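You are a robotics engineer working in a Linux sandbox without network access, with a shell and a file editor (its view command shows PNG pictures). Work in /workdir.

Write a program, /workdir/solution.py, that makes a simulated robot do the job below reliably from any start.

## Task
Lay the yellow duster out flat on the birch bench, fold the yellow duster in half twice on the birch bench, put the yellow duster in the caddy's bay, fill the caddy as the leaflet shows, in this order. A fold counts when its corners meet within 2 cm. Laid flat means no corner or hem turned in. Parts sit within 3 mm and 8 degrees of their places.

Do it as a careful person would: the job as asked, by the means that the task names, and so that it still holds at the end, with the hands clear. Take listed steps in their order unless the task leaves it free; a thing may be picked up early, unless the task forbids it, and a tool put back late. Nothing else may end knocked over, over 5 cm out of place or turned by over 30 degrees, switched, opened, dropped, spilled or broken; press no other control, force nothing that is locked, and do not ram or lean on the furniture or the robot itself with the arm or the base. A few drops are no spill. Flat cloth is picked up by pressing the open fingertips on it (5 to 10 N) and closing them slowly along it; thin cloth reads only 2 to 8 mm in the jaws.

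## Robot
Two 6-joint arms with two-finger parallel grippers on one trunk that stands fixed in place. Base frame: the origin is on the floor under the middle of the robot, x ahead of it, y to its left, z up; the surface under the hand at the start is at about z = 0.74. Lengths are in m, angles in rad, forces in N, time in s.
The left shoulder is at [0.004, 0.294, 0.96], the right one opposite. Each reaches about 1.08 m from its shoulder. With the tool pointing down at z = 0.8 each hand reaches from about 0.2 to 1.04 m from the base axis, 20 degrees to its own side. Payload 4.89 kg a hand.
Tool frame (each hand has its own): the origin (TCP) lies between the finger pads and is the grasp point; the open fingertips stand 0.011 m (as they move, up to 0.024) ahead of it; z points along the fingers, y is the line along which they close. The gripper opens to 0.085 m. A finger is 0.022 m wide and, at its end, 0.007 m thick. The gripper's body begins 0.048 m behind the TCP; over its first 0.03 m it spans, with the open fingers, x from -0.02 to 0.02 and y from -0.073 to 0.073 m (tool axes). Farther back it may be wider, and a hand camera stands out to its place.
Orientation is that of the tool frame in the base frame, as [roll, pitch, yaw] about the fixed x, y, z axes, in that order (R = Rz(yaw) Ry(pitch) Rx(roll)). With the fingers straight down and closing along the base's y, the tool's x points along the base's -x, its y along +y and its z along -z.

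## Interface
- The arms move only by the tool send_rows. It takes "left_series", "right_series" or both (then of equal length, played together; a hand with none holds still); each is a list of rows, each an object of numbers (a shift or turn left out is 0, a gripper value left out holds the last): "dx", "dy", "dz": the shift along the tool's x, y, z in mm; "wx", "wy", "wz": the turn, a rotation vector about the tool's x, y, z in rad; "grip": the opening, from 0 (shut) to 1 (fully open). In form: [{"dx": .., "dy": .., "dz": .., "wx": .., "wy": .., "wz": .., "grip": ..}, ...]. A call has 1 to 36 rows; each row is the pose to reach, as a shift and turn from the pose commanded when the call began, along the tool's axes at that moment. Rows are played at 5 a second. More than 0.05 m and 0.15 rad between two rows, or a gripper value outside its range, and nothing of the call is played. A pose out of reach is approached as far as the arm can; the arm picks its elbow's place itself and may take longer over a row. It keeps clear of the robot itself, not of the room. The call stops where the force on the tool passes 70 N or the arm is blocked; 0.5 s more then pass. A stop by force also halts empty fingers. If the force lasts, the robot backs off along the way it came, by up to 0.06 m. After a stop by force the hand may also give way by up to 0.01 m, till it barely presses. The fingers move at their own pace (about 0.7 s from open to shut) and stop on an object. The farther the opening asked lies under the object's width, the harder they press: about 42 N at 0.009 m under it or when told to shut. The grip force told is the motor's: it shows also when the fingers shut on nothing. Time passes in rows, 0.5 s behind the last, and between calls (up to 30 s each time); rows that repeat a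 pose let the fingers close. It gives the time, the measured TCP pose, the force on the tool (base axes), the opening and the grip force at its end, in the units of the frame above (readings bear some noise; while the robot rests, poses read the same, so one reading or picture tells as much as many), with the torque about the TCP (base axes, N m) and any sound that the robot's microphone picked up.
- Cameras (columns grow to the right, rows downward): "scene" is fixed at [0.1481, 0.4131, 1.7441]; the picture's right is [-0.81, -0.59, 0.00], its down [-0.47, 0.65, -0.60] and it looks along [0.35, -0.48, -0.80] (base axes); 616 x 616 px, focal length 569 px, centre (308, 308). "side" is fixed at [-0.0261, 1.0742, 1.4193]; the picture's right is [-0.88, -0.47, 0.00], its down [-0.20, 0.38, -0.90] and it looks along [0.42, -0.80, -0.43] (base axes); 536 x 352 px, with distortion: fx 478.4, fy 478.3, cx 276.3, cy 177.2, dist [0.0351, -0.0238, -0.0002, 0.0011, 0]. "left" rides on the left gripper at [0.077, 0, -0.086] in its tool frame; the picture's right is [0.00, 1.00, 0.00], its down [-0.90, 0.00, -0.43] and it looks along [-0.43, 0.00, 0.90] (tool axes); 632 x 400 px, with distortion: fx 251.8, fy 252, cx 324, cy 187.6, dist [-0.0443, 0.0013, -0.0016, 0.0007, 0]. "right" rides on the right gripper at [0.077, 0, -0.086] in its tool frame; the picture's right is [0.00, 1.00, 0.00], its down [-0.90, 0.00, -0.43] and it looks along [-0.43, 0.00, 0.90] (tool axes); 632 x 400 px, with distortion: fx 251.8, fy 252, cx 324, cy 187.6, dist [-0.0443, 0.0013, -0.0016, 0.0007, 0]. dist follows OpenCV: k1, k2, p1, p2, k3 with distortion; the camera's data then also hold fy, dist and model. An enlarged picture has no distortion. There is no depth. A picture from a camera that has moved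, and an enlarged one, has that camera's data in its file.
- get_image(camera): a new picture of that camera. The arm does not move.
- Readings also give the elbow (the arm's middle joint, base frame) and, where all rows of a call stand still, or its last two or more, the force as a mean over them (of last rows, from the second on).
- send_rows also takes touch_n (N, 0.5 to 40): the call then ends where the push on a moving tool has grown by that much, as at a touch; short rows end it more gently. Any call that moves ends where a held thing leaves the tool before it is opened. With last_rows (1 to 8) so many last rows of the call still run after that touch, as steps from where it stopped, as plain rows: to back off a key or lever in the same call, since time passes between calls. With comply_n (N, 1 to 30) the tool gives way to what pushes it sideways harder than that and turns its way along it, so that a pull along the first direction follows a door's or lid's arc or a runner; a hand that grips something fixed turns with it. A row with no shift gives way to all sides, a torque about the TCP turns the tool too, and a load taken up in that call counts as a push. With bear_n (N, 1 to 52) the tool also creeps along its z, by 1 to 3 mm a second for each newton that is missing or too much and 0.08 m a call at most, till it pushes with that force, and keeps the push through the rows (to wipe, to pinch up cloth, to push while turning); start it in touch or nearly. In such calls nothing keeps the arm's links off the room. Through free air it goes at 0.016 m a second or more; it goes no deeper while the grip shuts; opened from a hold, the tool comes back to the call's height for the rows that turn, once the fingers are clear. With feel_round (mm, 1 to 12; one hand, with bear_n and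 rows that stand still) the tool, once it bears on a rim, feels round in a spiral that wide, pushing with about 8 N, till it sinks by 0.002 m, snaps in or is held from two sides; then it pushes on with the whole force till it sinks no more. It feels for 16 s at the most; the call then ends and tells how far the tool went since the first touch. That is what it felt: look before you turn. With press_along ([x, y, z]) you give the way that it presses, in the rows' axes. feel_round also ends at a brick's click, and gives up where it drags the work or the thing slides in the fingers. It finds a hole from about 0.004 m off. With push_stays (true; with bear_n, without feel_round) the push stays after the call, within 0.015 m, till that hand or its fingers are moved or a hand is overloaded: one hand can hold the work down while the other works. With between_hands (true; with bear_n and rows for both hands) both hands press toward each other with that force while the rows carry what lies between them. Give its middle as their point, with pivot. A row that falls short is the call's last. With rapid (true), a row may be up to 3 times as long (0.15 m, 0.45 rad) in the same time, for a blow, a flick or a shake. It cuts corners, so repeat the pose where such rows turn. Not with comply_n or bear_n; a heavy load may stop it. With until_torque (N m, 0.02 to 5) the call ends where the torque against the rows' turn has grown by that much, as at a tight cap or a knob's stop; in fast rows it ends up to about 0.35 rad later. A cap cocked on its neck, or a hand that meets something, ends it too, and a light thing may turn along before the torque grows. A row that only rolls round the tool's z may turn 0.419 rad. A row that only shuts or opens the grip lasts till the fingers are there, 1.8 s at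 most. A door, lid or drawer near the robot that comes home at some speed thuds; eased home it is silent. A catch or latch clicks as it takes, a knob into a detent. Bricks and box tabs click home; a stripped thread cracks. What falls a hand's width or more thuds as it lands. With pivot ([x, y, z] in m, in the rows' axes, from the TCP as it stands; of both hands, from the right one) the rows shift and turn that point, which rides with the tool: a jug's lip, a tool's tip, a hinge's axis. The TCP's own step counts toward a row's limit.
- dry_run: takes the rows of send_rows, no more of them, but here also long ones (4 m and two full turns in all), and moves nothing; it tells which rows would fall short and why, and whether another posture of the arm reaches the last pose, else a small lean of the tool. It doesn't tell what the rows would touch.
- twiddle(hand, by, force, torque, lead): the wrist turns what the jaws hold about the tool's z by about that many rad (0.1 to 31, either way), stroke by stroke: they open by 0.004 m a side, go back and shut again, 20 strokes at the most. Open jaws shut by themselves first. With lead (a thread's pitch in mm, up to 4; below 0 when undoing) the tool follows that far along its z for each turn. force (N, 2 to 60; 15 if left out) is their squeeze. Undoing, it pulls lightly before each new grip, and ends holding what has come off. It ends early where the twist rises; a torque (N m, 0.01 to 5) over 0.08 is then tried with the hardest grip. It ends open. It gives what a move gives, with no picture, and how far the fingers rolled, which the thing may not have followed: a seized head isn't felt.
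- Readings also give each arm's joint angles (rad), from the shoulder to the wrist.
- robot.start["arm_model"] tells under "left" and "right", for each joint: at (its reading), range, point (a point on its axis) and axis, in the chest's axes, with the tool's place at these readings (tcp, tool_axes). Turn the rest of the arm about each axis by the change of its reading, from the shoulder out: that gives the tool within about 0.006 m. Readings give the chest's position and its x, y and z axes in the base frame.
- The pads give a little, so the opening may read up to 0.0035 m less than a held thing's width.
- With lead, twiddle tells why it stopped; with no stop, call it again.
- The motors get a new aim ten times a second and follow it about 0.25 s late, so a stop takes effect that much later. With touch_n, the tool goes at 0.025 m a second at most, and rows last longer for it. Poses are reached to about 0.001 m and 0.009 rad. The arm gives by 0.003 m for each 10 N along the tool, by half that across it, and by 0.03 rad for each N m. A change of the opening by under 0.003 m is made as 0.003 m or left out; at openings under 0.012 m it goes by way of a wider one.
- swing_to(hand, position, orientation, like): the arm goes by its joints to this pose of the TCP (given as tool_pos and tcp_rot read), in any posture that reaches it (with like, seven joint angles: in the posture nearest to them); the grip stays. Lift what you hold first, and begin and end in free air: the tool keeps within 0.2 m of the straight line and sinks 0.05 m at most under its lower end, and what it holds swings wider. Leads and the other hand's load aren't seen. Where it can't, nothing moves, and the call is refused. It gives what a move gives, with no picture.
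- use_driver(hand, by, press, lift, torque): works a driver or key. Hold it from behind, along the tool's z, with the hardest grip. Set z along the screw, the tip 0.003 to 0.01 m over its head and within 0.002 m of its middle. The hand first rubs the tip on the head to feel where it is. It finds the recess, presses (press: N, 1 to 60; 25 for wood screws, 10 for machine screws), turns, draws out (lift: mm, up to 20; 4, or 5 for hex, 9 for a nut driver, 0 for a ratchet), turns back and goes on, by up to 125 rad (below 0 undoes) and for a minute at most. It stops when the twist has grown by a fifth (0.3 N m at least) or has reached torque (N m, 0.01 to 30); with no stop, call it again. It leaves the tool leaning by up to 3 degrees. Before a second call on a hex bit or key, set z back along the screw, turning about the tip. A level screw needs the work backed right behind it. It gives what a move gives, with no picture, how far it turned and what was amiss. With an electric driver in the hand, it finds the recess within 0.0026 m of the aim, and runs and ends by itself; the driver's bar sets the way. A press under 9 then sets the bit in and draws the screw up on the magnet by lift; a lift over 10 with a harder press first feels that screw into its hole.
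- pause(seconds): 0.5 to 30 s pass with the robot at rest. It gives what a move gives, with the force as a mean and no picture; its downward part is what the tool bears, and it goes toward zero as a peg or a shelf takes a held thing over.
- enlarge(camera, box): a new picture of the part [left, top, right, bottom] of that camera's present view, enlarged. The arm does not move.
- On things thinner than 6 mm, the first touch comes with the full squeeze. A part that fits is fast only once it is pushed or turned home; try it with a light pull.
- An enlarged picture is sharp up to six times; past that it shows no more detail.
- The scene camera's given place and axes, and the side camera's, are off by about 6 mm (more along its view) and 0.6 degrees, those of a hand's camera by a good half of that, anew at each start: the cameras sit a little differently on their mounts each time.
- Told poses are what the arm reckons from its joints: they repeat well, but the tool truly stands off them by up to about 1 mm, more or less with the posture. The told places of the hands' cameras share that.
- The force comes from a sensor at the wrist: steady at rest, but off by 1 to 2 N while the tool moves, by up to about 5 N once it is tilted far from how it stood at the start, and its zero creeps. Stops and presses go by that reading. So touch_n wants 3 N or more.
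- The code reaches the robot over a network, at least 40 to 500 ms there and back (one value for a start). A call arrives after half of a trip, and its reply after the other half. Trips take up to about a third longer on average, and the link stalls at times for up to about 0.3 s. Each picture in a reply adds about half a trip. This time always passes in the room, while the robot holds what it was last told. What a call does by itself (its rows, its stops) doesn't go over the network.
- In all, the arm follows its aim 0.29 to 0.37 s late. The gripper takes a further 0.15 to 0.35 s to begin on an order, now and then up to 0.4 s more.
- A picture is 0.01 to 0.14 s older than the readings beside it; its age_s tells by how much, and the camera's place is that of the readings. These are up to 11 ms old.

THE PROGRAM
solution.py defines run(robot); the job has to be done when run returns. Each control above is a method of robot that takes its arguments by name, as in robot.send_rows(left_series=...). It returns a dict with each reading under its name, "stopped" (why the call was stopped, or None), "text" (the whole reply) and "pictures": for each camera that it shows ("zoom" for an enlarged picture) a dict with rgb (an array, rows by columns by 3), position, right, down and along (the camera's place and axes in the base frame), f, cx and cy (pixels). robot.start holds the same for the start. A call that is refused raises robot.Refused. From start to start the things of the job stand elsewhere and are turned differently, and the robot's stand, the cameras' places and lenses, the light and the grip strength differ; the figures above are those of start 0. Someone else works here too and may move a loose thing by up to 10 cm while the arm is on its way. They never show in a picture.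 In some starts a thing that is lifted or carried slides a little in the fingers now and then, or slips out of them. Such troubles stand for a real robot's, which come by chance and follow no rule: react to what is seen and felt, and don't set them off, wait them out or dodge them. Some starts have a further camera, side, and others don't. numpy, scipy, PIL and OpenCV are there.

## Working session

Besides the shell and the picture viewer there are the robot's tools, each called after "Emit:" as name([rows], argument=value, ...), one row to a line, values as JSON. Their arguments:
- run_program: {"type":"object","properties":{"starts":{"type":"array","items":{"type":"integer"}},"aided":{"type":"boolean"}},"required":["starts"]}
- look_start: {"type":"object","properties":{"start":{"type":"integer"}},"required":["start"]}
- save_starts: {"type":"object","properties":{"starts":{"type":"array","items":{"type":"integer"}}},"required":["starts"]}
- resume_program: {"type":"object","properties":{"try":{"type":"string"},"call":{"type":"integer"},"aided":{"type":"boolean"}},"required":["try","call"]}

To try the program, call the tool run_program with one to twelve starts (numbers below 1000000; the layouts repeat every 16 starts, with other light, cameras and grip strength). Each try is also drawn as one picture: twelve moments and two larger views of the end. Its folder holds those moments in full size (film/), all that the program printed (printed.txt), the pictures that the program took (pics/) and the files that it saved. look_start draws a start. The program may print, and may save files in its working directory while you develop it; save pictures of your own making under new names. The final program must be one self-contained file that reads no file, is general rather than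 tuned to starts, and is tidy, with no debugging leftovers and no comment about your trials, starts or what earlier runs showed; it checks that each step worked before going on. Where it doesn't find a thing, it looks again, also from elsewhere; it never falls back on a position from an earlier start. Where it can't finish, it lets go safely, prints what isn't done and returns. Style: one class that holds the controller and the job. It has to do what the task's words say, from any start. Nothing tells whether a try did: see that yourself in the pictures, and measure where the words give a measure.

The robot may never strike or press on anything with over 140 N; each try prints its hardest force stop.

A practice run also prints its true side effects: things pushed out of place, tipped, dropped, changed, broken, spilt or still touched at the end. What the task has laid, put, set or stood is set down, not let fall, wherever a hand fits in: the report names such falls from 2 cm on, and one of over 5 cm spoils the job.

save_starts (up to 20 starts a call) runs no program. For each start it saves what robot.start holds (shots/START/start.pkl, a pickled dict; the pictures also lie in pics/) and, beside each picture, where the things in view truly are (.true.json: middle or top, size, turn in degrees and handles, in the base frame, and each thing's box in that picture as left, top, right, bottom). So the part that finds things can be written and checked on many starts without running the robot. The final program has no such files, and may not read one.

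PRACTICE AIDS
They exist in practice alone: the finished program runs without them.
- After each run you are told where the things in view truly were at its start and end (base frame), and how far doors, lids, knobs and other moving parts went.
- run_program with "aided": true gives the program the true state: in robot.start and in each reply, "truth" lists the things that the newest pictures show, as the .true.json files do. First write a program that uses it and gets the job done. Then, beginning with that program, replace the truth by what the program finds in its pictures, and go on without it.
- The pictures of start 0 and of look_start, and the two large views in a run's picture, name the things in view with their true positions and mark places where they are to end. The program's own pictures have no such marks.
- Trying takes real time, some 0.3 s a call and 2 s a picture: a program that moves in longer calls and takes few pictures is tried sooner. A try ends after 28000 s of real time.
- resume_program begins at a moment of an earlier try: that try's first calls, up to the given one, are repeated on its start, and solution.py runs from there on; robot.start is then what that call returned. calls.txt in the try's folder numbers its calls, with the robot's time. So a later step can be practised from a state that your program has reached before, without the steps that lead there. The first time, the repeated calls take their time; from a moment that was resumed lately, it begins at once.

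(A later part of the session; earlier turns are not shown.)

Emit:
run_program(starts=[0,1,2,3,4,5,7,8,10,13,14,15], aided=true)

```text
start 0: the program ran to its end; ended at 550 s after 205 calls; force stops 0; side effects: none; picture: runs/028_start0/film.png
truly, at the start (base frame, m): yellow duster middle [0.462, 0.335, 0.758], its own corners [[0.462, 0.3, 0.741], [0.361, 0.349, 0.751], [0.391, 0.268, 0.77], [0.593, 0.308, 0.741]], 29% lying open; birch bench top [0.685, 0.07, 0.74], turned 90.0 degrees; caddy's bay top [0.522, 0.105, 0.747], turned -40.0 degrees; finishing caddy middle [0.479, 0.053, 0.754], turned -40.0 degrees; pine stain bottle middle [0.529, -0.273, 0.783], turned -105.0 degrees; cherry stain bottle middle [0.432, -0.406, 0.752], turned 2.0 degrees; mahogany stain bottle middle [0.37, -0.171, 0.783], turned -170.0 degrees; walnut stain bottle middle [0.302, -0.306, 0.752], turned -90.0 degrees; ebony stain bottle middle [0.435, -0.335, 0.783], turned 110.0 degrees; clear wax jar middle [0.374, -0.246, 0.772], turned -3.0 degrees; dark wax jar middle [0.51, -0.205, 0.772], turned -90.0 degrees; gilt cream jar middle [0.44, -0.27, 0.772], turned -90.0 degrees; stubby wax brush middle [0.58, -0.238, 0.81], turned -90.0 degrees; stubby wax brush middle [0.58, -0.302, 0.81], turned -90.0 degrees; stain board middle [0.475, -0.27, 0.756], turned -90.0 degrees; caddy leaflet middle [0.799, 0.128, 0.873], turned -97.0 degrees
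truly, at the end (base frame, m): yellow duster middle [0.472, 0.38, 0.742], its own corners [[0.349, 0.302, 0.741], [0.344, 0.32, 0.745], [0.61, 0.33, 0.744], [0.615, 0.326, 0.741]], 49% lying open; birch bench top [0.685, 0.07, 0.74], turned 90.0 degrees; caddy's bay top [0.522, 0.105, 0.747], turned -40.0 degrees; finishing caddy middle [0.479, 0.053, 0.754], turned -40.0 degrees; pine stain bottle middle [0.529, -0.273, 0.783], turned -105.0 degrees; cherry stain bottle middle [0.432, -0.406, 0.752], turned 2.0 degrees; mahogany stain bottle middle [0.37, -0.171, 0.783], turned -170.0 degrees; walnut stain bottle middle [0.302, -0.306, 0.752], turned -90.0 degrees; ebony stain bottle middle [0.435, -0.335, 0.783], turned 110.0 degrees; clear wax jar middle [0.374, -0.246, 0.772], turned -3.0 degrees; dark wax jar middle [0.51, -0.205, 0.772], turned -90.0 degrees; gilt cream jar middle [0.44, -0.27, 0.772], turned -90.0 degrees; stubby wax brush middle [0.58, -0.238, 0.81], turned -90.0 degrees; stubby wax brush middle [0.58, -0.302, 0.81], turned -90.0 degrees; stain board middle [0.475, -0.27, 0.756], turned -90.0 degrees; teal t-shirt middle [0.653, 0.595, 0.774], its own corners (two of the hem, then the upper outer ends) [[0.722, 0.595, 0.742], [0.666, 0.595, 0.741], [0.625, 0.689, 0.741], [0.712, 0.513, 0.745]], the middle of its top edge [0.562, 0.601, 0.741], 21% lying open

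start 1: the program ran to its end; ended at 556 s after 224 calls; force stops 0; side effects: none; picture: runs/028_start1/film.png
truly, at the start (base frame, m): yellow duster middle [0.619, 0.317, 0.757], its own corners [[0.61, 0.281, 0.741], [0.542, 0.321, 0.741], [0.64, 0.234, 0.753], [0.755, 0.308, 0.741]], 28% lying open; birch bench top [0.785, 0.07, 0.74], turned 90.0 degrees; caddy's bay top [0.663, -0.039, 0.747], turned -93.0 degrees; finishing caddy middle [0.596, -0.035, 0.754], turned -93.0 degrees; pine stain bottle middle [0.392, -0.202, 0.752], turned -85.0 degrees; cherry stain bottle middle [0.599, -0.264, 0.783], turned -96.0 degrees; mahogany stain bottle middle [0.449, -0.282, 0.783], turned 129.0 degrees; walnut stain bottle middle [0.746, -0.178, 0.752], turned -89.0 degrees; ebony stain bottle middle [0.479, -0.238, 0.783], turned -180.0 degrees; clear wax jar middle [0.476, -0.42, 0.759], turned -3.0 degrees; dark wax jar middle [0.569, -0.336, 0.772], turned 140.0 degrees; gilt cream jar middle [0.648, -0.364, 0.772], turned 82.0 degrees; stubby wax brush middle [0.68, -0.238, 0.81], turned -90.0 degrees; stubby wax brush middle [0.68, -0.302, 0.81], turned -90.0 degrees; stain board middle [0.575, -0.27, 0.756], turned -90.0 degrees; caddy leaflet middle [0.906, 0.075, 0.873], turned -86.0 degrees
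truly, at the end (base frame, m): yellow duster middle [0.61, 0.327, 0.747], its own corners [[0.499, 0.39, 0.755], [0.488, 0.319, 0.745], [0.535, 0.342, 0.748], [0.668, 0.204, 0.741]], 36% lying open; birch bench top [0.785, 0.07, 0.74], turned 90.0 degrees; caddy's bay top [0.663, -0.039, 0.747], turned -93.0 degrees; finishing caddy middle [0.596, -0.035, 0.754], turned -93.0 degrees; pine stain bottle middle [0.392, -0.202, 0.752], turned -85.0 degrees; cherry stain bottle middle [0.599, -0.264, 0.783], turned -96.0 degrees; mahogany stain bottle middle [0.449, -0.282, 0.783], turned 129.0 degrees; walnut stain bottle middle [0.746, -0.178, 0.752], turned -89.0 degrees; ebony stain bottle middle [0.479, -0.238, 0.783], turned -180.0 degrees; clear wax jar middle [0.476, -0.42, 0.759], turned -3.0 degrees; dark wax jar middle [0.569, -0.336, 0.772], turned 140.0 degrees; gilt cream jar middle [0.648, -0.364, 0.772], turned 82.0 degrees; stubby wax brush middle [0.68, -0.238, 0.81], turned -90.0 degrees; stubby wax brush middle [0.68, -0.302, 0.81], turned -90.0 degrees; teal t-shirt middle [0.753, 0.595, 0.774], its own corners (two of the hem, then the upper outer ends) [[0.822, 0.595, 0.742], [0.766, 0.595, 0.741], [0.725, 0.689, 0.741], [0.812, 0.513, 0.745]], the middle of its top edge [0.662, 0.601, 0.741], 21% lying open; stain board middle [0.575, -0.27, 0.756], turned -90.0 degrees

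start 2: the program ran to its end; ended at 524 s after 217 calls; force stops 0; side effects: none; picture: runs/028_start2/film.png
truly, at the start (base frame, m): yellow duster middle [0.564, 0.318, 0.753], its own corners [[0.543, 0.282, 0.741], [0.468, 0.325, 0.741], [0.623, 0.28, 0.764], [0.702, 0.315, 0.741]], 28% lying open; birch bench top [0.685, 0.07, 0.74], turned 90.0 degrees; caddy's bay top [0.538, 0.026, 0.747], turned -83.0 degrees; finishing caddy middle [0.471, 0.018, 0.754], turned -83.0 degrees; pine stain bottle middle [0.307, -0.283, 0.752], turned 90.0 degrees; cherry stain bottle middle [0.645, -0.187, 0.752], turned 89.0 degrees; mahogany stain bottle middle [0.5, -0.176, 0.783], turned -108.0 degrees; walnut stain bottle middle [0.643, -0.344, 0.752], turned 88.0 degrees; ebony stain bottle middle [0.427, -0.267, 0.783], turned 143.0 degrees; clear wax jar middle [0.353, -0.224, 0.772], turned -81.0 degrees; dark wax jar middle [0.485, -0.339, 0.772], turned -111.0 degrees; gilt cream jar middle [0.513, -0.24, 0.772], turned -21.0 degrees; stubby wax brush middle [0.58, -0.238, 0.81], turned -90.0 degrees; stubby wax brush middle [0.58, -0.302, 0.81], turned -90.0 degrees; caddy leaflet middle [0.812, 0.061, 0.873], turned -85.0 degrees; stain board middle [0.475, -0.27, 0.756], turned -90.0 degrees
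truly, at the end (base frame, m): yellow duster middle [0.522, 0.343, 0.745], its own corners [[0.566, 0.207, 0.742], [0.385, 0.356, 0.752], [0.424, 0.323, 0.742], [0.596, 0.241, 0.75]], 41% lying open; birch bench top [0.685, 0.07, 0.74], turned 90.0 degrees; caddy's bay top [0.538, 0.026, 0.747], turned -83.0 degrees; finishing caddy middle [0.471, 0.018, 0.754], turned -83.0 degrees; pine stain bottle middle [0.307, -0.283, 0.752], turned 90.0 degrees; cherry stain bottle middle [0.645, -0.187, 0.752], turned 89.0 degrees; mahogany stain bottle middle [0.5, -0.176, 0.783], turned -108.0 degrees; walnut stain bottle middle [0.643, -0.344, 0.752], turned 88.0 degrees; ebony stain bottle middle [0.427, -0.267, 0.783], turned 143.0 degrees; clear wax jar middle [0.353, -0.224, 0.772], turned -81.0 degrees; dark wax jar middle [0.485, -0.339, 0.772], turned -111.0 degrees; gilt cream jar middle [0.513, -0.24, 0.772], turned -21.0 degrees; stubby wax brush middle [0.58, -0.238, 0.81], turned -90.0 degrees; stubby wax brush middle [0.58, -0.302, 0.81], turned -90.0 degrees; teal t-shirt middle [0.654, 0.595, 0.774], its own corners (two of the hem, then the upper outer ends) [[0.723, 0.595, 0.742], [0.666, 0.595, 0.741], [0.625, 0.689, 0.741], [0.713, 0.513, 0.745]], the middle of its top edge [0.563, 0.6, 0.741], 21% lying open; stain board middle [0.475, -0.27, 0.756], turned -90.0 degrees

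start 3: the program ran to its end; ended at 575 s after 230 calls; force stops 0; side effects: none; picture: runs/028_start3/film.png
truly, at the start (base frame, m): yellow duster middle [0.637, 0.338, 0.758], its own corners [[0.622, 0.298, 0.741], [0.554, 0.331, 0.741], [0.678, 0.313, 0.776], [0.766, 0.309, 0.741]], 25% lying open; birch bench top [0.785, 0.07, 0.74], turned 90.0 degrees; caddy's bay top [0.643, -0.033, 0.747], turned -92.0 degrees; finishing caddy middle [0.576, -0.031, 0.754], turned -92.0 degrees; pine stain bottle middle [0.556, -0.332, 0.783], turned -113.0 degrees; cherry stain bottle middle [0.585, -0.413, 0.752], turned 0.0 degrees; mahogany stain bottle middle [0.475, -0.228, 0.783], turned 139.0 degrees; walnut stain bottle middle [0.524, -0.416, 0.752], turned -7.0 degrees; ebony stain bottle middle [0.407, -0.277, 0.752], turned -90.0 degrees; clear wax jar middle [0.406, -0.405, 0.759], turned -25.0 degrees; dark wax jar middle [0.748, -0.401, 0.759], turned -132.0 degrees; gilt cream jar middle [0.54, -0.27, 0.772], turned -90.0 degrees; stubby wax brush middle [0.68, -0.238, 0.81], turned -90.0 degrees; stubby wax brush middle [0.68, -0.302, 0.81], turned -90.0 degrees; stain board middle [0.575, -0.27, 0.756], turned -90.0 degrees; caddy leaflet middle [0.911, -0.036, 0.873], turned -97.0 degrees
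truly, at the end (base frame, m): yellow duster middle [0.555, 0.265, 0.742], its own corners [[0.674, 0.359, 0.741], [0.69, 0.139, 0.744], [0.429, 0.121, 0.741], [0.418, 0.392, 0.747]], 95% lying open; birch bench top [0.785, 0.07, 0.74], turned 90.0 degrees; caddy's bay top [0.643, -0.033, 0.747], turned -92.0 degrees; finishing caddy middle [0.576, -0.031, 0.754], turned -92.0 degrees; pine stain bottle middle [0.556, -0.332, 0.783], turned -113.0 degrees; cherry stain bottle middle [0.585, -0.413, 0.752], turned 0.0 degrees; mahogany stain bottle middle [0.475, -0.228, 0.783], turned 139.0 degrees; walnut stain bottle middle [0.524, -0.416, 0.752], turned -7.0 degrees; ebony stain bottle middle [0.407, -0.277, 0.752], turned -90.0 degrees; clear wax jar middle [0.406, -0.405, 0.759], turned -25.0 degrees; dark wax jar middle [0.748, -0.401, 0.759], turned -132.0 degrees; gilt cream jar middle [0.54, -0.27, 0.772], turned -90.0 degrees; stubby wax brush middle [0.68, -0.238, 0.81], turned -90.0 degrees; stubby wax brush middle [0.68, -0.302, 0.81], turned -90.0 degrees; stain board middle [0.575, -0.27, 0.756], turned -90.0 degrees; teal t-shirt middle [0.753, 0.595, 0.774], its own corners (two of the hem, then the upper outer ends) [[0.822, 0.595, 0.742], [0.766, 0.595, 0.741], [0.725, 0.689, 0.741], [0.812, 0.513, 0.745]], the middle of its top edge [0.662, 0.601, 0.741], 21% lying open

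start 4: the program ran to its end; ended at 564 s after 204 calls; force stops 0; side effects: none; picture: runs/028_start4/film.png
truly, at the start (base frame, m): yellow duster middle [0.628, 0.272, 0.755], its own corners [[0.626, 0.248, 0.741], [0.516, 0.257, 0.743], [0.605, 0.319, 0.77], [0.722, 0.241, 0.741]], 23% lying open; birch bench top [0.785, 0.02, 0.74], turned 90.0 degrees; caddy's bay top [0.65, 0.024, 0.747], turned -85.0 degrees; finishing caddy middle [0.583, 0.018, 0.754], turned -85.0 degrees; pine stain bottle middle [0.497, -0.311, 0.783], turned -16.0 degrees; cherry stain bottle middle [0.541, -0.235, 0.783], turned 113.0 degrees; mahogany stain bottle middle [0.59, -0.37, 0.783], turned 111.0 degrees; walnut stain bottle middle [0.632, -0.24, 0.783], turned -135.0 degrees; ebony stain bottle middle [0.698, -0.226, 0.783], turned 118.0 degrees; clear wax jar middle [0.496, -0.377, 0.772], turned -92.0 degrees; dark wax jar middle [0.632, -0.316, 0.772], turned -17.0 degrees; gilt cream jar middle [0.563, -0.314, 0.772], turned -92.0 degrees; stubby wax brush middle [0.704, -0.287, 0.81], turned -92.0 degrees; stubby wax brush middle [0.702, -0.351, 0.81], turned -92.0 degrees; stain board middle [0.598, -0.315, 0.756], turned -92.0 degrees; caddy leaflet middle [0.907, -0.069, 0.873], turned -90.0 degrees
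truly, at the end (base frame, m): yellow duster middle [0.594, 0.297, 0.75], its own corners [[0.69, 0.152, 0.741], [0.621, 0.325, 0.741], [0.676, 0.433, 0.741], [0.461, 0.292, 0.746]], 44% lying open; birch bench top [0.785, 0.02, 0.74], turned 90.0 degrees; caddy's bay top [0.65, 0.024, 0.747], turned -85.0 degrees; finishing caddy middle [0.583, 0.018, 0.754], turned -85.0 degrees; pine stain bottle middle [0.497, -0.311, 0.783], turned -16.0 degrees; cherry stain bottle middle [0.541, -0.235, 0.783], turned 113.0 degrees; mahogany stain bottle middle [0.59, -0.37, 0.783], turned 111.0 degrees; walnut stain bottle middle [0.632, -0.24, 0.783], turned -135.0 degrees; ebony stain bottle middle [0.698, -0.226, 0.783], turned 118.0 degrees; clear wax jar middle [0.496, -0.377, 0.772], turned -92.0 degrees; dark wax jar middle [0.632, -0.316, 0.772], turned -17.0 degrees; gilt cream jar middle [0.563, -0.314, 0.772], turned -92.0 degrees; stubby wax brush middle [0.704, -0.287, 0.81], turned -92.0 degrees; stubby wax brush middle [0.702, -0.351, 0.81], turned -92.0 degrees; teal t-shirt middle [0.754, 0.545, 0.774], its own corners (two of the hem, then the upper outer ends) [[0.823, 0.545, 0.742], [0.766, 0.545, 0.741], [0.725, 0.639, 0.741], [0.813, 0.463, 0.745]], the middle of its top edge [0.663, 0.55, 0.741], 21% lying open; stain board middle [0.598, -0.315, 0.756], turned -92.0 degrees

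start 5: the program ran to its end; ended at 651 s after 270 calls; force stops 0; side effects: none; picture: runs/028_start5/film.png
truly, at the start (base frame, m): yellow duster middle [0.561, 0.275, 0.756], its own corners [[0.574, 0.267, 0.741], [0.474, 0.256, 0.76], [0.479, 0.232, 0.757], [0.703, 0.278, 0.741]], 29% lying open; birch bench top [0.785, 0.07, 0.74], turned 90.0 degrees; caddy's bay top [0.665, 0.027, 0.747], turned -90.0 degrees; finishing caddy middle [0.598, 0.027, 0.754], turned -90.0 degrees; pine stain bottle middle [0.637, -0.41, 0.752], turned 6.0 degrees; cherry stain bottle middle [0.571, -0.368, 0.783], turned 6.0 degrees; mahogany stain bottle middle [0.395, -0.197, 0.752], turned -89.0 degrees; walnut stain bottle middle [0.631, -0.223, 0.783], turned 59.0 degrees; ebony stain bottle middle [0.568, -0.218, 0.783], turned 80.0 degrees; clear wax jar middle [0.394, -0.275, 0.759], turned -89.0 degrees; dark wax jar middle [0.762, -0.187, 0.759], turned 88.0 degrees; gilt cream jar middle [0.45, -0.343, 0.772], turned -163.0 degrees; stubby wax brush middle [0.68, -0.238, 0.81], turned -90.0 degrees; stubby wax brush middle [0.68, -0.302, 0.81], turned -90.0 degrees; stain board middle [0.575, -0.27, 0.756], turned -90.0 degrees; caddy leaflet middle [0.924, 0.025, 0.873], turned -89.0 degrees
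truly, at the end (base frame, m): yellow duster middle [0.488, 0.244, 0.746], its own corners [[0.44, 0.331, 0.741], [0.437, 0.327, 0.741], [0.391, 0.24, 0.749], [0.389, 0.252, 0.741]], 31% lying open; birch bench top [0.785, 0.07, 0.74], turned 90.0 degrees; caddy's bay top [0.665, 0.027, 0.747], turned -90.0 degrees; finishing caddy middle [0.598, 0.027, 0.754], turned -90.0 degrees; pine stain bottle middle [0.637, -0.41, 0.752], turned 6.0 degrees; cherry stain bottle middle [0.571, -0.368, 0.783], turned 6.0 degrees; mahogany stain bottle middle [0.395, -0.197, 0.752], turned -89.0 degrees; walnut stain bottle middle [0.631, -0.223, 0.783], turned 59.0 degrees; ebony stain bottle middle [0.568, -0.218, 0.783], turned 80.0 degrees; clear wax jar middle [0.394, -0.275, 0.759], turned -89.0 degrees; dark wax jar middle [0.762, -0.187, 0.759], turned 88.0 degrees; gilt cream jar middle [0.45, -0.343, 0.772], turned -163.0 degrees; stubby wax brush middle [0.68, -0.238, 0.81], turned -90.0 degrees; stubby wax brush middle [0.68, -0.302, 0.81], turned -90.0 degrees; stain board middle [0.575, -0.27, 0.756], turned -90.0 degrees; teal t-shirt middle [0.754, 0.595, 0.774], its own corners (two of the hem, then the upper outer ends) [[0.823, 0.595, 0.742], [0.766, 0.595, 0.741], [0.725, 0.689, 0.741], [0.813, 0.513, 0.745]], the middle of its top edge [0.663, 0.6, 0.741], 21% lying open

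start 7: the program ran to its end; ended at 527 s after 208 calls; force stops 0; side effects: none; picture: runs/028_start7/film.png
truly, at the start (base frame, m): yellow duster middle [0.557, 0.267, 0.754], its own corners [[0.544, 0.231, 0.741], [0.465, 0.274, 0.741], [0.482, 0.222, 0.767], [0.705, 0.248, 0.741]], 32% lying open; birch bench top [0.735, 0.07, 0.74], turned 90.0 degrees; caddy's bay top [0.479, -0.004, 0.747], turned 86.0 degrees; finishing caddy middle [0.546, -0.008, 0.754], turned 86.0 degrees; pine stain bottle middle [0.636, -0.186, 0.783], turned 86.0 degrees; cherry stain bottle middle [0.554, -0.137, 0.765], turned -174.0 degrees; mahogany stain bottle middle [0.574, -0.237, 0.783], turned -46.0 degrees; walnut stain bottle middle [0.682, -0.415, 0.752], turned -1.0 degrees; ebony stain bottle middle [0.483, -0.297, 0.783], turned 103.0 degrees; clear wax jar middle [0.492, -0.196, 0.772], turned -109.0 degrees; dark wax jar middle [0.559, -0.344, 0.772], turned -10.0 degrees; gilt cream jar middle [0.347, -0.201, 0.759], turned 86.0 degrees; stubby wax brush middle [0.637, -0.238, 0.81], turned -92.0 degrees; stubby wax brush middle [0.635, -0.302, 0.81], turned -92.0 degrees; caddy leaflet middle [0.861, 0.074, 0.873], turned -86.0 degrees; stain board middle [0.531, -0.267, 0.756], turned -92.0 degrees
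truly, at the end (base frame, m): yellow duster middle [0.505, 0.299, 0.743], its own corners [[0.371, 0.161, 0.741], [0.382, 0.43, 0.741], [0.638, 0.406, 0.76], [0.635, 0.168, 0.741]], 90% lying open; birch bench top [0.735, 0.07, 0.74], turned 90.0 degrees; caddy's bay top [0.479, -0.004, 0.747], turned 86.0 degrees; finishing caddy middle [0.546, -0.008, 0.754], turned 86.0 degrees; pine stain bottle middle [0.636, -0.186, 0.783], turned 86.0 degrees; cherry stain bottle middle [0.554, -0.137, 0.765], turned -174.0 degrees; mahogany stain bottle middle [0.574, -0.237, 0.783], turned -46.0 degrees; walnut stain bottle middle [0.682, -0.415, 0.752], turned -1.0 degrees; ebony stain bottle middle [0.483, -0.297, 0.783], turned 103.0 degrees; clear wax jar middle [0.492, -0.196, 0.772], turned -109.0 degrees; dark wax jar middle [0.559, -0.344, 0.772], turned -10.0 degrees; gilt cream jar middle [0.347, -0.201, 0.759], turned 86.0 degrees; stubby wax brush middle [0.637, -0.238, 0.81], turned -92.0 degrees; stubby wax brush middle [0.635, -0.302, 0.81], turned -92.0 degrees; stain board middle [0.531, -0.267, 0.756], turned -92.0 degrees; teal t-shirt middle [0.703, 0.595, 0.774], its own corners (two of the hem, then the upper outer ends) [[0.772, 0.595, 0.742], [0.716, 0.595, 0.741], [0.675, 0.689, 0.741], [0.762, 0.513, 0.745]], the middle of its top edge [0.612, 0.601, 0.741], 21% lying open

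start 8: the program ran to its end; ended at 554 s after 221 calls; force stops 0; side effects: none; picture: runs/028_start8/film.png
truly, at the start (base frame, m): yellow duster middle [0.491, 0.196, 0.756], its own corners [[0.501, 0.173, 0.751], [0.404, 0.172, 0.764], [0.41, 0.18, 0.758], [0.625, 0.194, 0.741]], 27% lying open; birch bench top [0.735, -0.03, 0.74], turned 90.0 degrees; caddy's bay top [0.549, -0.137, 0.747], turned -173.0 degrees; finishing caddy middle [0.541, -0.07, 0.754], turned -173.0 degrees; pine stain bottle middle [0.647, -0.507, 0.752], turned 5.0 degrees; cherry stain bottle middle [0.652, -0.28, 0.783], turned 148.0 degrees; mahogany stain bottle middle [0.487, -0.347, 0.783], turned 131.0 degrees; walnut stain bottle middle [0.508, -0.299, 0.783], turned -49.0 degrees; ebony stain bottle middle [0.562, -0.372, 0.783], turned -19.0 degrees; clear wax jar middle [0.391, -0.518, 0.759], turned 180.0 degrees; dark wax jar middle [0.488, -0.465, 0.772], turned 72.0 degrees; gilt cream jar middle [0.413, -0.377, 0.772], turned -62.0 degrees; stubby wax brush middle [0.63, -0.338, 0.81], turned -90.0 degrees; stubby wax brush middle [0.63, -0.402, 0.81], turned -90.0 degrees; stain board middle [0.525, -0.37, 0.756], turned -90.0 degrees; caddy leaflet middle [0.857, -0.029, 0.873], turned -81.0 degrees
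truly, at the end (base frame, m): yellow duster middle [0.562, 0.278, 0.753], its own corners [[0.578, 0.245, 0.741], [0.609, 0.201, 0.741], [0.567, 0.223, 0.741], [0.595, 0.339, 0.744]], 29% lying open; birch bench top [0.735, -0.03, 0.74], turned 90.0 degrees; caddy's bay top [0.549, -0.137, 0.747], turned -173.0 degrees; finishing caddy middle [0.541, -0.07, 0.754], turned -173.0 degrees; pine stain bottle middle [0.647, -0.507, 0.752], turned 5.0 degrees; cherry stain bottle middle [0.652, -0.28, 0.783], turned 148.0 degrees; mahogany stain bottle middle [0.487, -0.347, 0.783], turned 131.0 degrees; walnut stain bottle middle [0.508, -0.299, 0.783], turned -49.0 degrees; ebony stain bottle middle [0.562, -0.372, 0.783], turned -19.0 degrees; clear wax jar middle [0.391, -0.518, 0.759], turned 180.0 degrees; dark wax jar middle [0.488, -0.465, 0.772], turned 72.0 degrees; gilt cream jar middle [0.413, -0.377, 0.772], turned -62.0 degrees; stubby wax brush middle [0.63, -0.338, 0.81], turned -90.0 degrees; stubby wax brush middle [0.63, -0.402, 0.81], turned -90.0 degrees; teal t-shirt middle [0.703, 0.495, 0.774], its own corners (two of the hem, then the upper outer ends) [[0.772, 0.495, 0.742], [0.716, 0.495, 0.741], [0.675, 0.589, 0.741], [0.762, 0.413, 0.745]], the middle of its top edge [0.612, 0.501, 0.741], 21% lying open; stain board middle [0.525, -0.37, 0.756], turned -90.0 degrees

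start 10: the program ran to its end; ended at 105 s after 43 calls; force stops 0; side effects: polish cloth on the floor; picture: runs/028_start10/film.png
truly, at the start (base frame, m): yellow duster middle [0.517, 0.228, 0.756], its own corners [[0.521, 0.203, 0.744], [0.434, 0.223, 0.741], [0.528, 0.167, 0.766], [0.654, 0.203, 0.741]], 29% lying open; birch bench top [0.685, 0.02, 0.74], turned 90.0 degrees; caddy's bay top [0.417, -0.087, 0.747], turned 176.0 degrees; finishing caddy middle [0.421, -0.02, 0.754], turned 176.0 degrees; pine stain bottle middle [0.391, -0.357, 0.783], turned -82.0 degrees; cherry stain bottle middle [0.453, -0.412, 0.783], turned 93.0 degrees; mahogany stain bottle middle [0.458, -0.261, 0.783], turned -150.0 degrees; walnut stain bottle middle [0.558, -0.407, 0.783], turned 169.0 degrees; ebony stain bottle middle [0.488, -0.342, 0.783], turned -11.0 degrees; clear wax jar middle [0.376, -0.414, 0.772], turned 133.0 degrees; dark wax jar middle [0.593, -0.254, 0.772], turned -109.0 degrees; gilt cream jar middle [0.348, -0.249, 0.772], turned -50.0 degrees; stubby wax brush middle [0.583, -0.304, 0.81], turned -93.0 degrees; stubby wax brush middle [0.58, -0.368, 0.81], turned -93.0 degrees; stain board middle [0.477, -0.331, 0.756], turned -93.0 degrees; caddy leaflet middle [0.786, 0.079, 0.873], turned -83.0 degrees
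truly, at the end (base frame, m): yellow duster middle [0.196, 0.311, 0.012], its own corners [[0.266, 0.406, 0.002], [0.155, 0.31, 0.001], [0.105, 0.24, 0.001], [0.095, 0.409, 0.015]], 44% lying open; birch bench top [0.685, 0.02, 0.74], turned 90.0 degrees; caddy's bay top [0.417, -0.087, 0.747], turned 176.0 degrees; finishing caddy middle [0.421, -0.02, 0.754], turned 176.0 degrees; pine stain bottle middle [0.391, -0.357, 0.783], turned -82.0 degrees; cherry stain bottle middle [0.453, -0.412, 0.783], turned 93.0 degrees; mahogany stain bottle middle [0.458, -0.261, 0.783], turned -150.0 degrees; walnut stain bottle middle [0.558, -0.407, 0.783], turned 169.0 degrees; ebony stain bottle middle [0.488, -0.342, 0.783], turned -11.0 degrees; clear wax jar middle [0.376, -0.414, 0.772], turned 133.0 degrees; dark wax jar middle [0.593, -0.254, 0.772], turned -109.0 degrees; gilt cream jar middle [0.348, -0.249, 0.772], turned -50.0 degrees; stubby wax brush middle [0.583, -0.304, 0.81], turned -93.0 degrees; stubby wax brush middle [0.58, -0.368, 0.81], turned -93.0 degrees; stain board middle [0.477, -0.331, 0.756], turned -93.0 degrees; caddy leaflet middle [0.786, 0.079, 0.873], turned -83.0 degrees

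start 13: the program ran to its end; ended at 579 s after 246 calls; force stops 0; side effects: none; picture: runs/028_start13/film.png
truly, at the start (base frame, m): yellow duster middle [0.498, 0.248, 0.759], its own corners [[0.512, 0.235, 0.741], [0.418, 0.231, 0.741], [0.429, 0.172, 0.748], [0.63, 0.217, 0.741]], 31% lying open; birch bench top [0.735, 0.02, 0.74], turned 90.0 degrees; caddy's bay top [0.571, 0.089, 0.747], turned -35.0 degrees; finishing caddy middle [0.532, 0.035, 0.754], turned -35.0 degrees; pine stain bottle middle [0.349, -0.236, 0.752], turned -91.0 degrees; cherry stain bottle middle [0.456, -0.35, 0.783], turned -90.0 degrees; mahogany stain bottle middle [0.493, -0.315, 0.783], turned 179.0 degrees; walnut stain bottle middle [0.408, -0.319, 0.783], turned -178.0 degrees; ebony stain bottle middle [0.456, -0.227, 0.783], turned 2.0 degrees; clear wax jar middle [0.394, -0.378, 0.772], turned -23.0 degrees; dark wax jar middle [0.52, -0.369, 0.772], turned -146.0 degrees; gilt cream jar middle [0.649, -0.392, 0.772], turned 92.0 degrees; stubby wax brush middle [0.63, -0.288, 0.81], turned -90.0 degrees; stubby wax brush middle [0.63, -0.352, 0.81], turned -90.0 degrees; stain board middle [0.525, -0.32, 0.756], turned -90.0 degrees; caddy leaflet middle [0.858, 0.037, 0.873], turned -91.0 degrees
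truly, at the end (base frame, m): yellow duster middle [0.445, 0.447, 0.742], its own corners [[0.383, 0.573, 0.751], [0.398, 0.3, 0.744], [0.365, 0.326, 0.742], [0.389, 0.584, 0.753]], 53% lying open; birch bench top [0.735, 0.02, 0.74], turned 90.0 degrees; caddy's bay top [0.555, 0.138, 0.747], turned -11.0 degrees; finishing caddy middle [0.543, 0.073, 0.754], turned -11.0 degrees; pine stain bottle middle [0.349, -0.236, 0.752], turned -91.0 degrees; cherry stain bottle middle [0.456, -0.35, 0.783], turned -90.0 degrees; mahogany stain bottle middle [0.493, -0.315, 0.783], turned 179.0 degrees; walnut stain bottle middle [0.408, -0.319, 0.783], turned -178.0 degrees; ebony stain bottle middle [0.456, -0.227, 0.783], turned 2.0 degrees; clear wax jar middle [0.394, -0.378, 0.772], turned -23.0 degrees; dark wax jar middle [0.52, -0.369, 0.772], turned -146.0 degrees; gilt cream jar middle [0.649, -0.392, 0.772], turned 92.0 degrees; stubby wax brush middle [0.63, -0.288, 0.81], turned -90.0 degrees; stubby wax brush middle [0.63, -0.352, 0.81], turned -90.0 degrees; stain board middle [0.525, -0.32, 0.756], turned -90.0 degrees; teal t-shirt middle [0.702, 0.545, 0.773], its own corners (two of the hem, then the upper outer ends) [[0.772, 0.545, 0.742], [0.716, 0.545, 0.741], [0.675, 0.639, 0.741], [0.762, 0.463, 0.745]], the middle of its top edge [0.609, 0.554, 0.742], 21% lying open

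start 14: the program ran to its end; ended at 572 s after 234 calls; force stops 0; side effects: none; picture: runs/028_start14/film.png
truly, at the start (base frame, m): yellow duster middle [0.65, 0.231, 0.756], its own corners [[0.653, 0.195, 0.749], [0.565, 0.22, 0.741], [0.632, 0.141, 0.751], [0.796, 0.227, 0.741]], 29% lying open; birch bench top [0.785, 0.02, 0.74], turned 90.0 degrees; caddy's bay top [0.667, -0.062, 0.747], turned -90.0 degrees; finishing caddy middle [0.6, -0.062, 0.754], turned -90.0 degrees; pine stain bottle middle [0.609, -0.249, 0.783], turned -172.0 degrees; cherry stain bottle middle [0.563, -0.245, 0.783], turned 16.0 degrees; mahogany stain bottle middle [0.445, -0.238, 0.783], turned 47.0 degrees; walnut stain bottle middle [0.449, -0.4, 0.783], turned -153.0 degrees; ebony stain bottle middle [0.653, -0.403, 0.783], turned -72.0 degrees; clear wax jar middle [0.554, -0.467, 0.759], turned -180.0 degrees; dark wax jar middle [0.447, -0.296, 0.772], turned -40.0 degrees; gilt cream jar middle [0.762, -0.36, 0.759], turned 141.0 degrees; stubby wax brush middle [0.68, -0.288, 0.81], turned -90.0 degrees; stubby wax brush middle [0.68, -0.352, 0.81], turned -90.0 degrees; stain board middle [0.575, -0.32, 0.756], turned -90.0 degrees; caddy leaflet middle [0.93, -0.043, 0.873], turned -95.0 degrees
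truly, at the end (base frame, m): yellow duster middle [0.612, 0.27, 0.744], its own corners [[0.678, 0.098, 0.741], [0.452, 0.237, 0.745], [0.608, 0.456, 0.741], [0.59, 0.287, 0.75]], 70% lying open; birch bench top [0.785, 0.02, 0.74], turned 90.0 degrees; caddy's bay top [0.667, -0.062, 0.747], turned -90.0 degrees; finishing caddy middle [0.6, -0.062, 0.754], turned -90.0 degrees; pine stain bottle middle [0.609, -0.249, 0.783], turned -172.0 degrees; cherry stain bottle middle [0.563, -0.245, 0.783], turned 16.0 degrees; mahogany stain bottle middle [0.445, -0.238, 0.783], turned 47.0 degrees; walnut stain bottle middle [0.449, -0.4, 0.783], turned -153.0 degrees; ebony stain bottle middle [0.653, -0.403, 0.783], turned -72.0 degrees; clear wax jar middle [0.554, -0.467, 0.759], turned -180.0 degrees; dark wax jar middle [0.447, -0.296, 0.772], turned -40.0 degrees; gilt cream jar middle [0.762, -0.36, 0.759], turned 141.0 degrees; stubby wax brush middle [0.68, -0.288, 0.81], turned -90.0 degrees; stubby wax brush middle [0.68, -0.352, 0.81], turned -90.0 degrees; stain board middle [0.575, -0.32, 0.756], turned -90.0 degrees; teal t-shirt middle [0.753, 0.545, 0.774], its own corners (two of the hem, then the upper outer ends) [[0.822, 0.545, 0.742], [0.766, 0.545, 0.741], [0.725, 0.639, 0.741], [0.812, 0.463, 0.745]], the middle of its top edge [0.662, 0.551, 0.741], 21% lying open

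start 15: the program ran to its end; ended at 547 s after 239 calls; force stops 0; side effects: none; picture: runs/028_start15/film.png
truly, at the start (base frame, m): yellow duster middle [0.599, 0.35, 0.756], its own corners [[0.588, 0.31, 0.741], [0.511, 0.343, 0.741], [0.551, 0.268, 0.773], [0.739, 0.335, 0.741]], 29% lying open; birch bench top [0.735, 0.07, 0.74], turned 90.0 degrees; caddy's bay top [0.602, 0.043, 0.747], turned -99.0 degrees; finishing caddy middle [0.536, 0.053, 0.754], turned -99.0 degrees; pine stain bottle middle [0.648, -0.205, 0.783], turned -121.0 degrees; cherry stain bottle middle [0.427, -0.345, 0.783], turned 84.0 degrees; mahogany stain bottle middle [0.4, -0.224, 0.783], turned 73.0 degrees; walnut stain bottle middle [0.562, -0.301, 0.783], turned -120.0 degrees; ebony stain bottle middle [0.549, -0.364, 0.783], turned -178.0 degrees; clear wax jar middle [0.39, -0.279, 0.772], turned -5.0 degrees; dark wax jar middle [0.555, -0.193, 0.772], turned 19.0 degrees; gilt cream jar middle [0.481, -0.27, 0.772], turned -93.0 degrees; stubby wax brush middle [0.622, -0.245, 0.81], turned -93.0 degrees; stubby wax brush middle [0.619, -0.309, 0.81], turned -93.0 degrees; caddy leaflet middle [0.857, 0.058, 0.873], turned -98.0 degrees; stain board middle [0.516, -0.272, 0.756], turned -93.0 degrees
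truly, at the end (base frame, m): yellow duster middle [0.436, 0.335, 0.751], its own corners [[0.411, 0.388, 0.741], [0.383, 0.242, 0.75], [0.381, 0.232, 0.744], [0.485, 0.389, 0.741]], 31% lying open; birch bench top [0.735, 0.07, 0.74], turned 90.0 degrees; caddy's bay top [0.602, 0.043, 0.747], turned -99.0 degrees; finishing caddy middle [0.536, 0.053, 0.754], turned -99.0 degrees; pine stain bottle middle [0.648, -0.205, 0.783], turned -121.0 degrees; cherry stain bottle middle [0.427, -0.345, 0.783], turned 84.0 degrees; mahogany stain bottle middle [0.4, -0.224, 0.783], turned 73.0 degrees; walnut stain bottle middle [0.562, -0.301, 0.783], turned -120.0 degrees; ebony stain bottle middle [0.549, -0.364, 0.783], turned -178.0 degrees; clear wax jar middle [0.39, -0.279, 0.772], turned -5.0 degrees; dark wax jar middle [0.555, -0.193, 0.772], turned 19.0 degrees; gilt cream jar middle [0.481, -0.27, 0.772], turned -93.0 degrees; stubby wax brush middle [0.622, -0.245, 0.81], turned -93.0 degrees; stubby wax brush middle [0.619, -0.309, 0.81], turned -93.0 degrees; stain board middle [0.516, -0.272, 0.756], turned -93.0 degrees; teal t-shirt middle [0.703, 0.595, 0.774], its own corners (two of the hem, then the upper outer ends) [[0.772, 0.595, 0.742], [0.716, 0.595, 0.741], [0.675, 0.689, 0.741], [0.762, 0.513, 0.745]], the middle of its top edge [0.612, 0.601, 0.741], 21% lying open
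```

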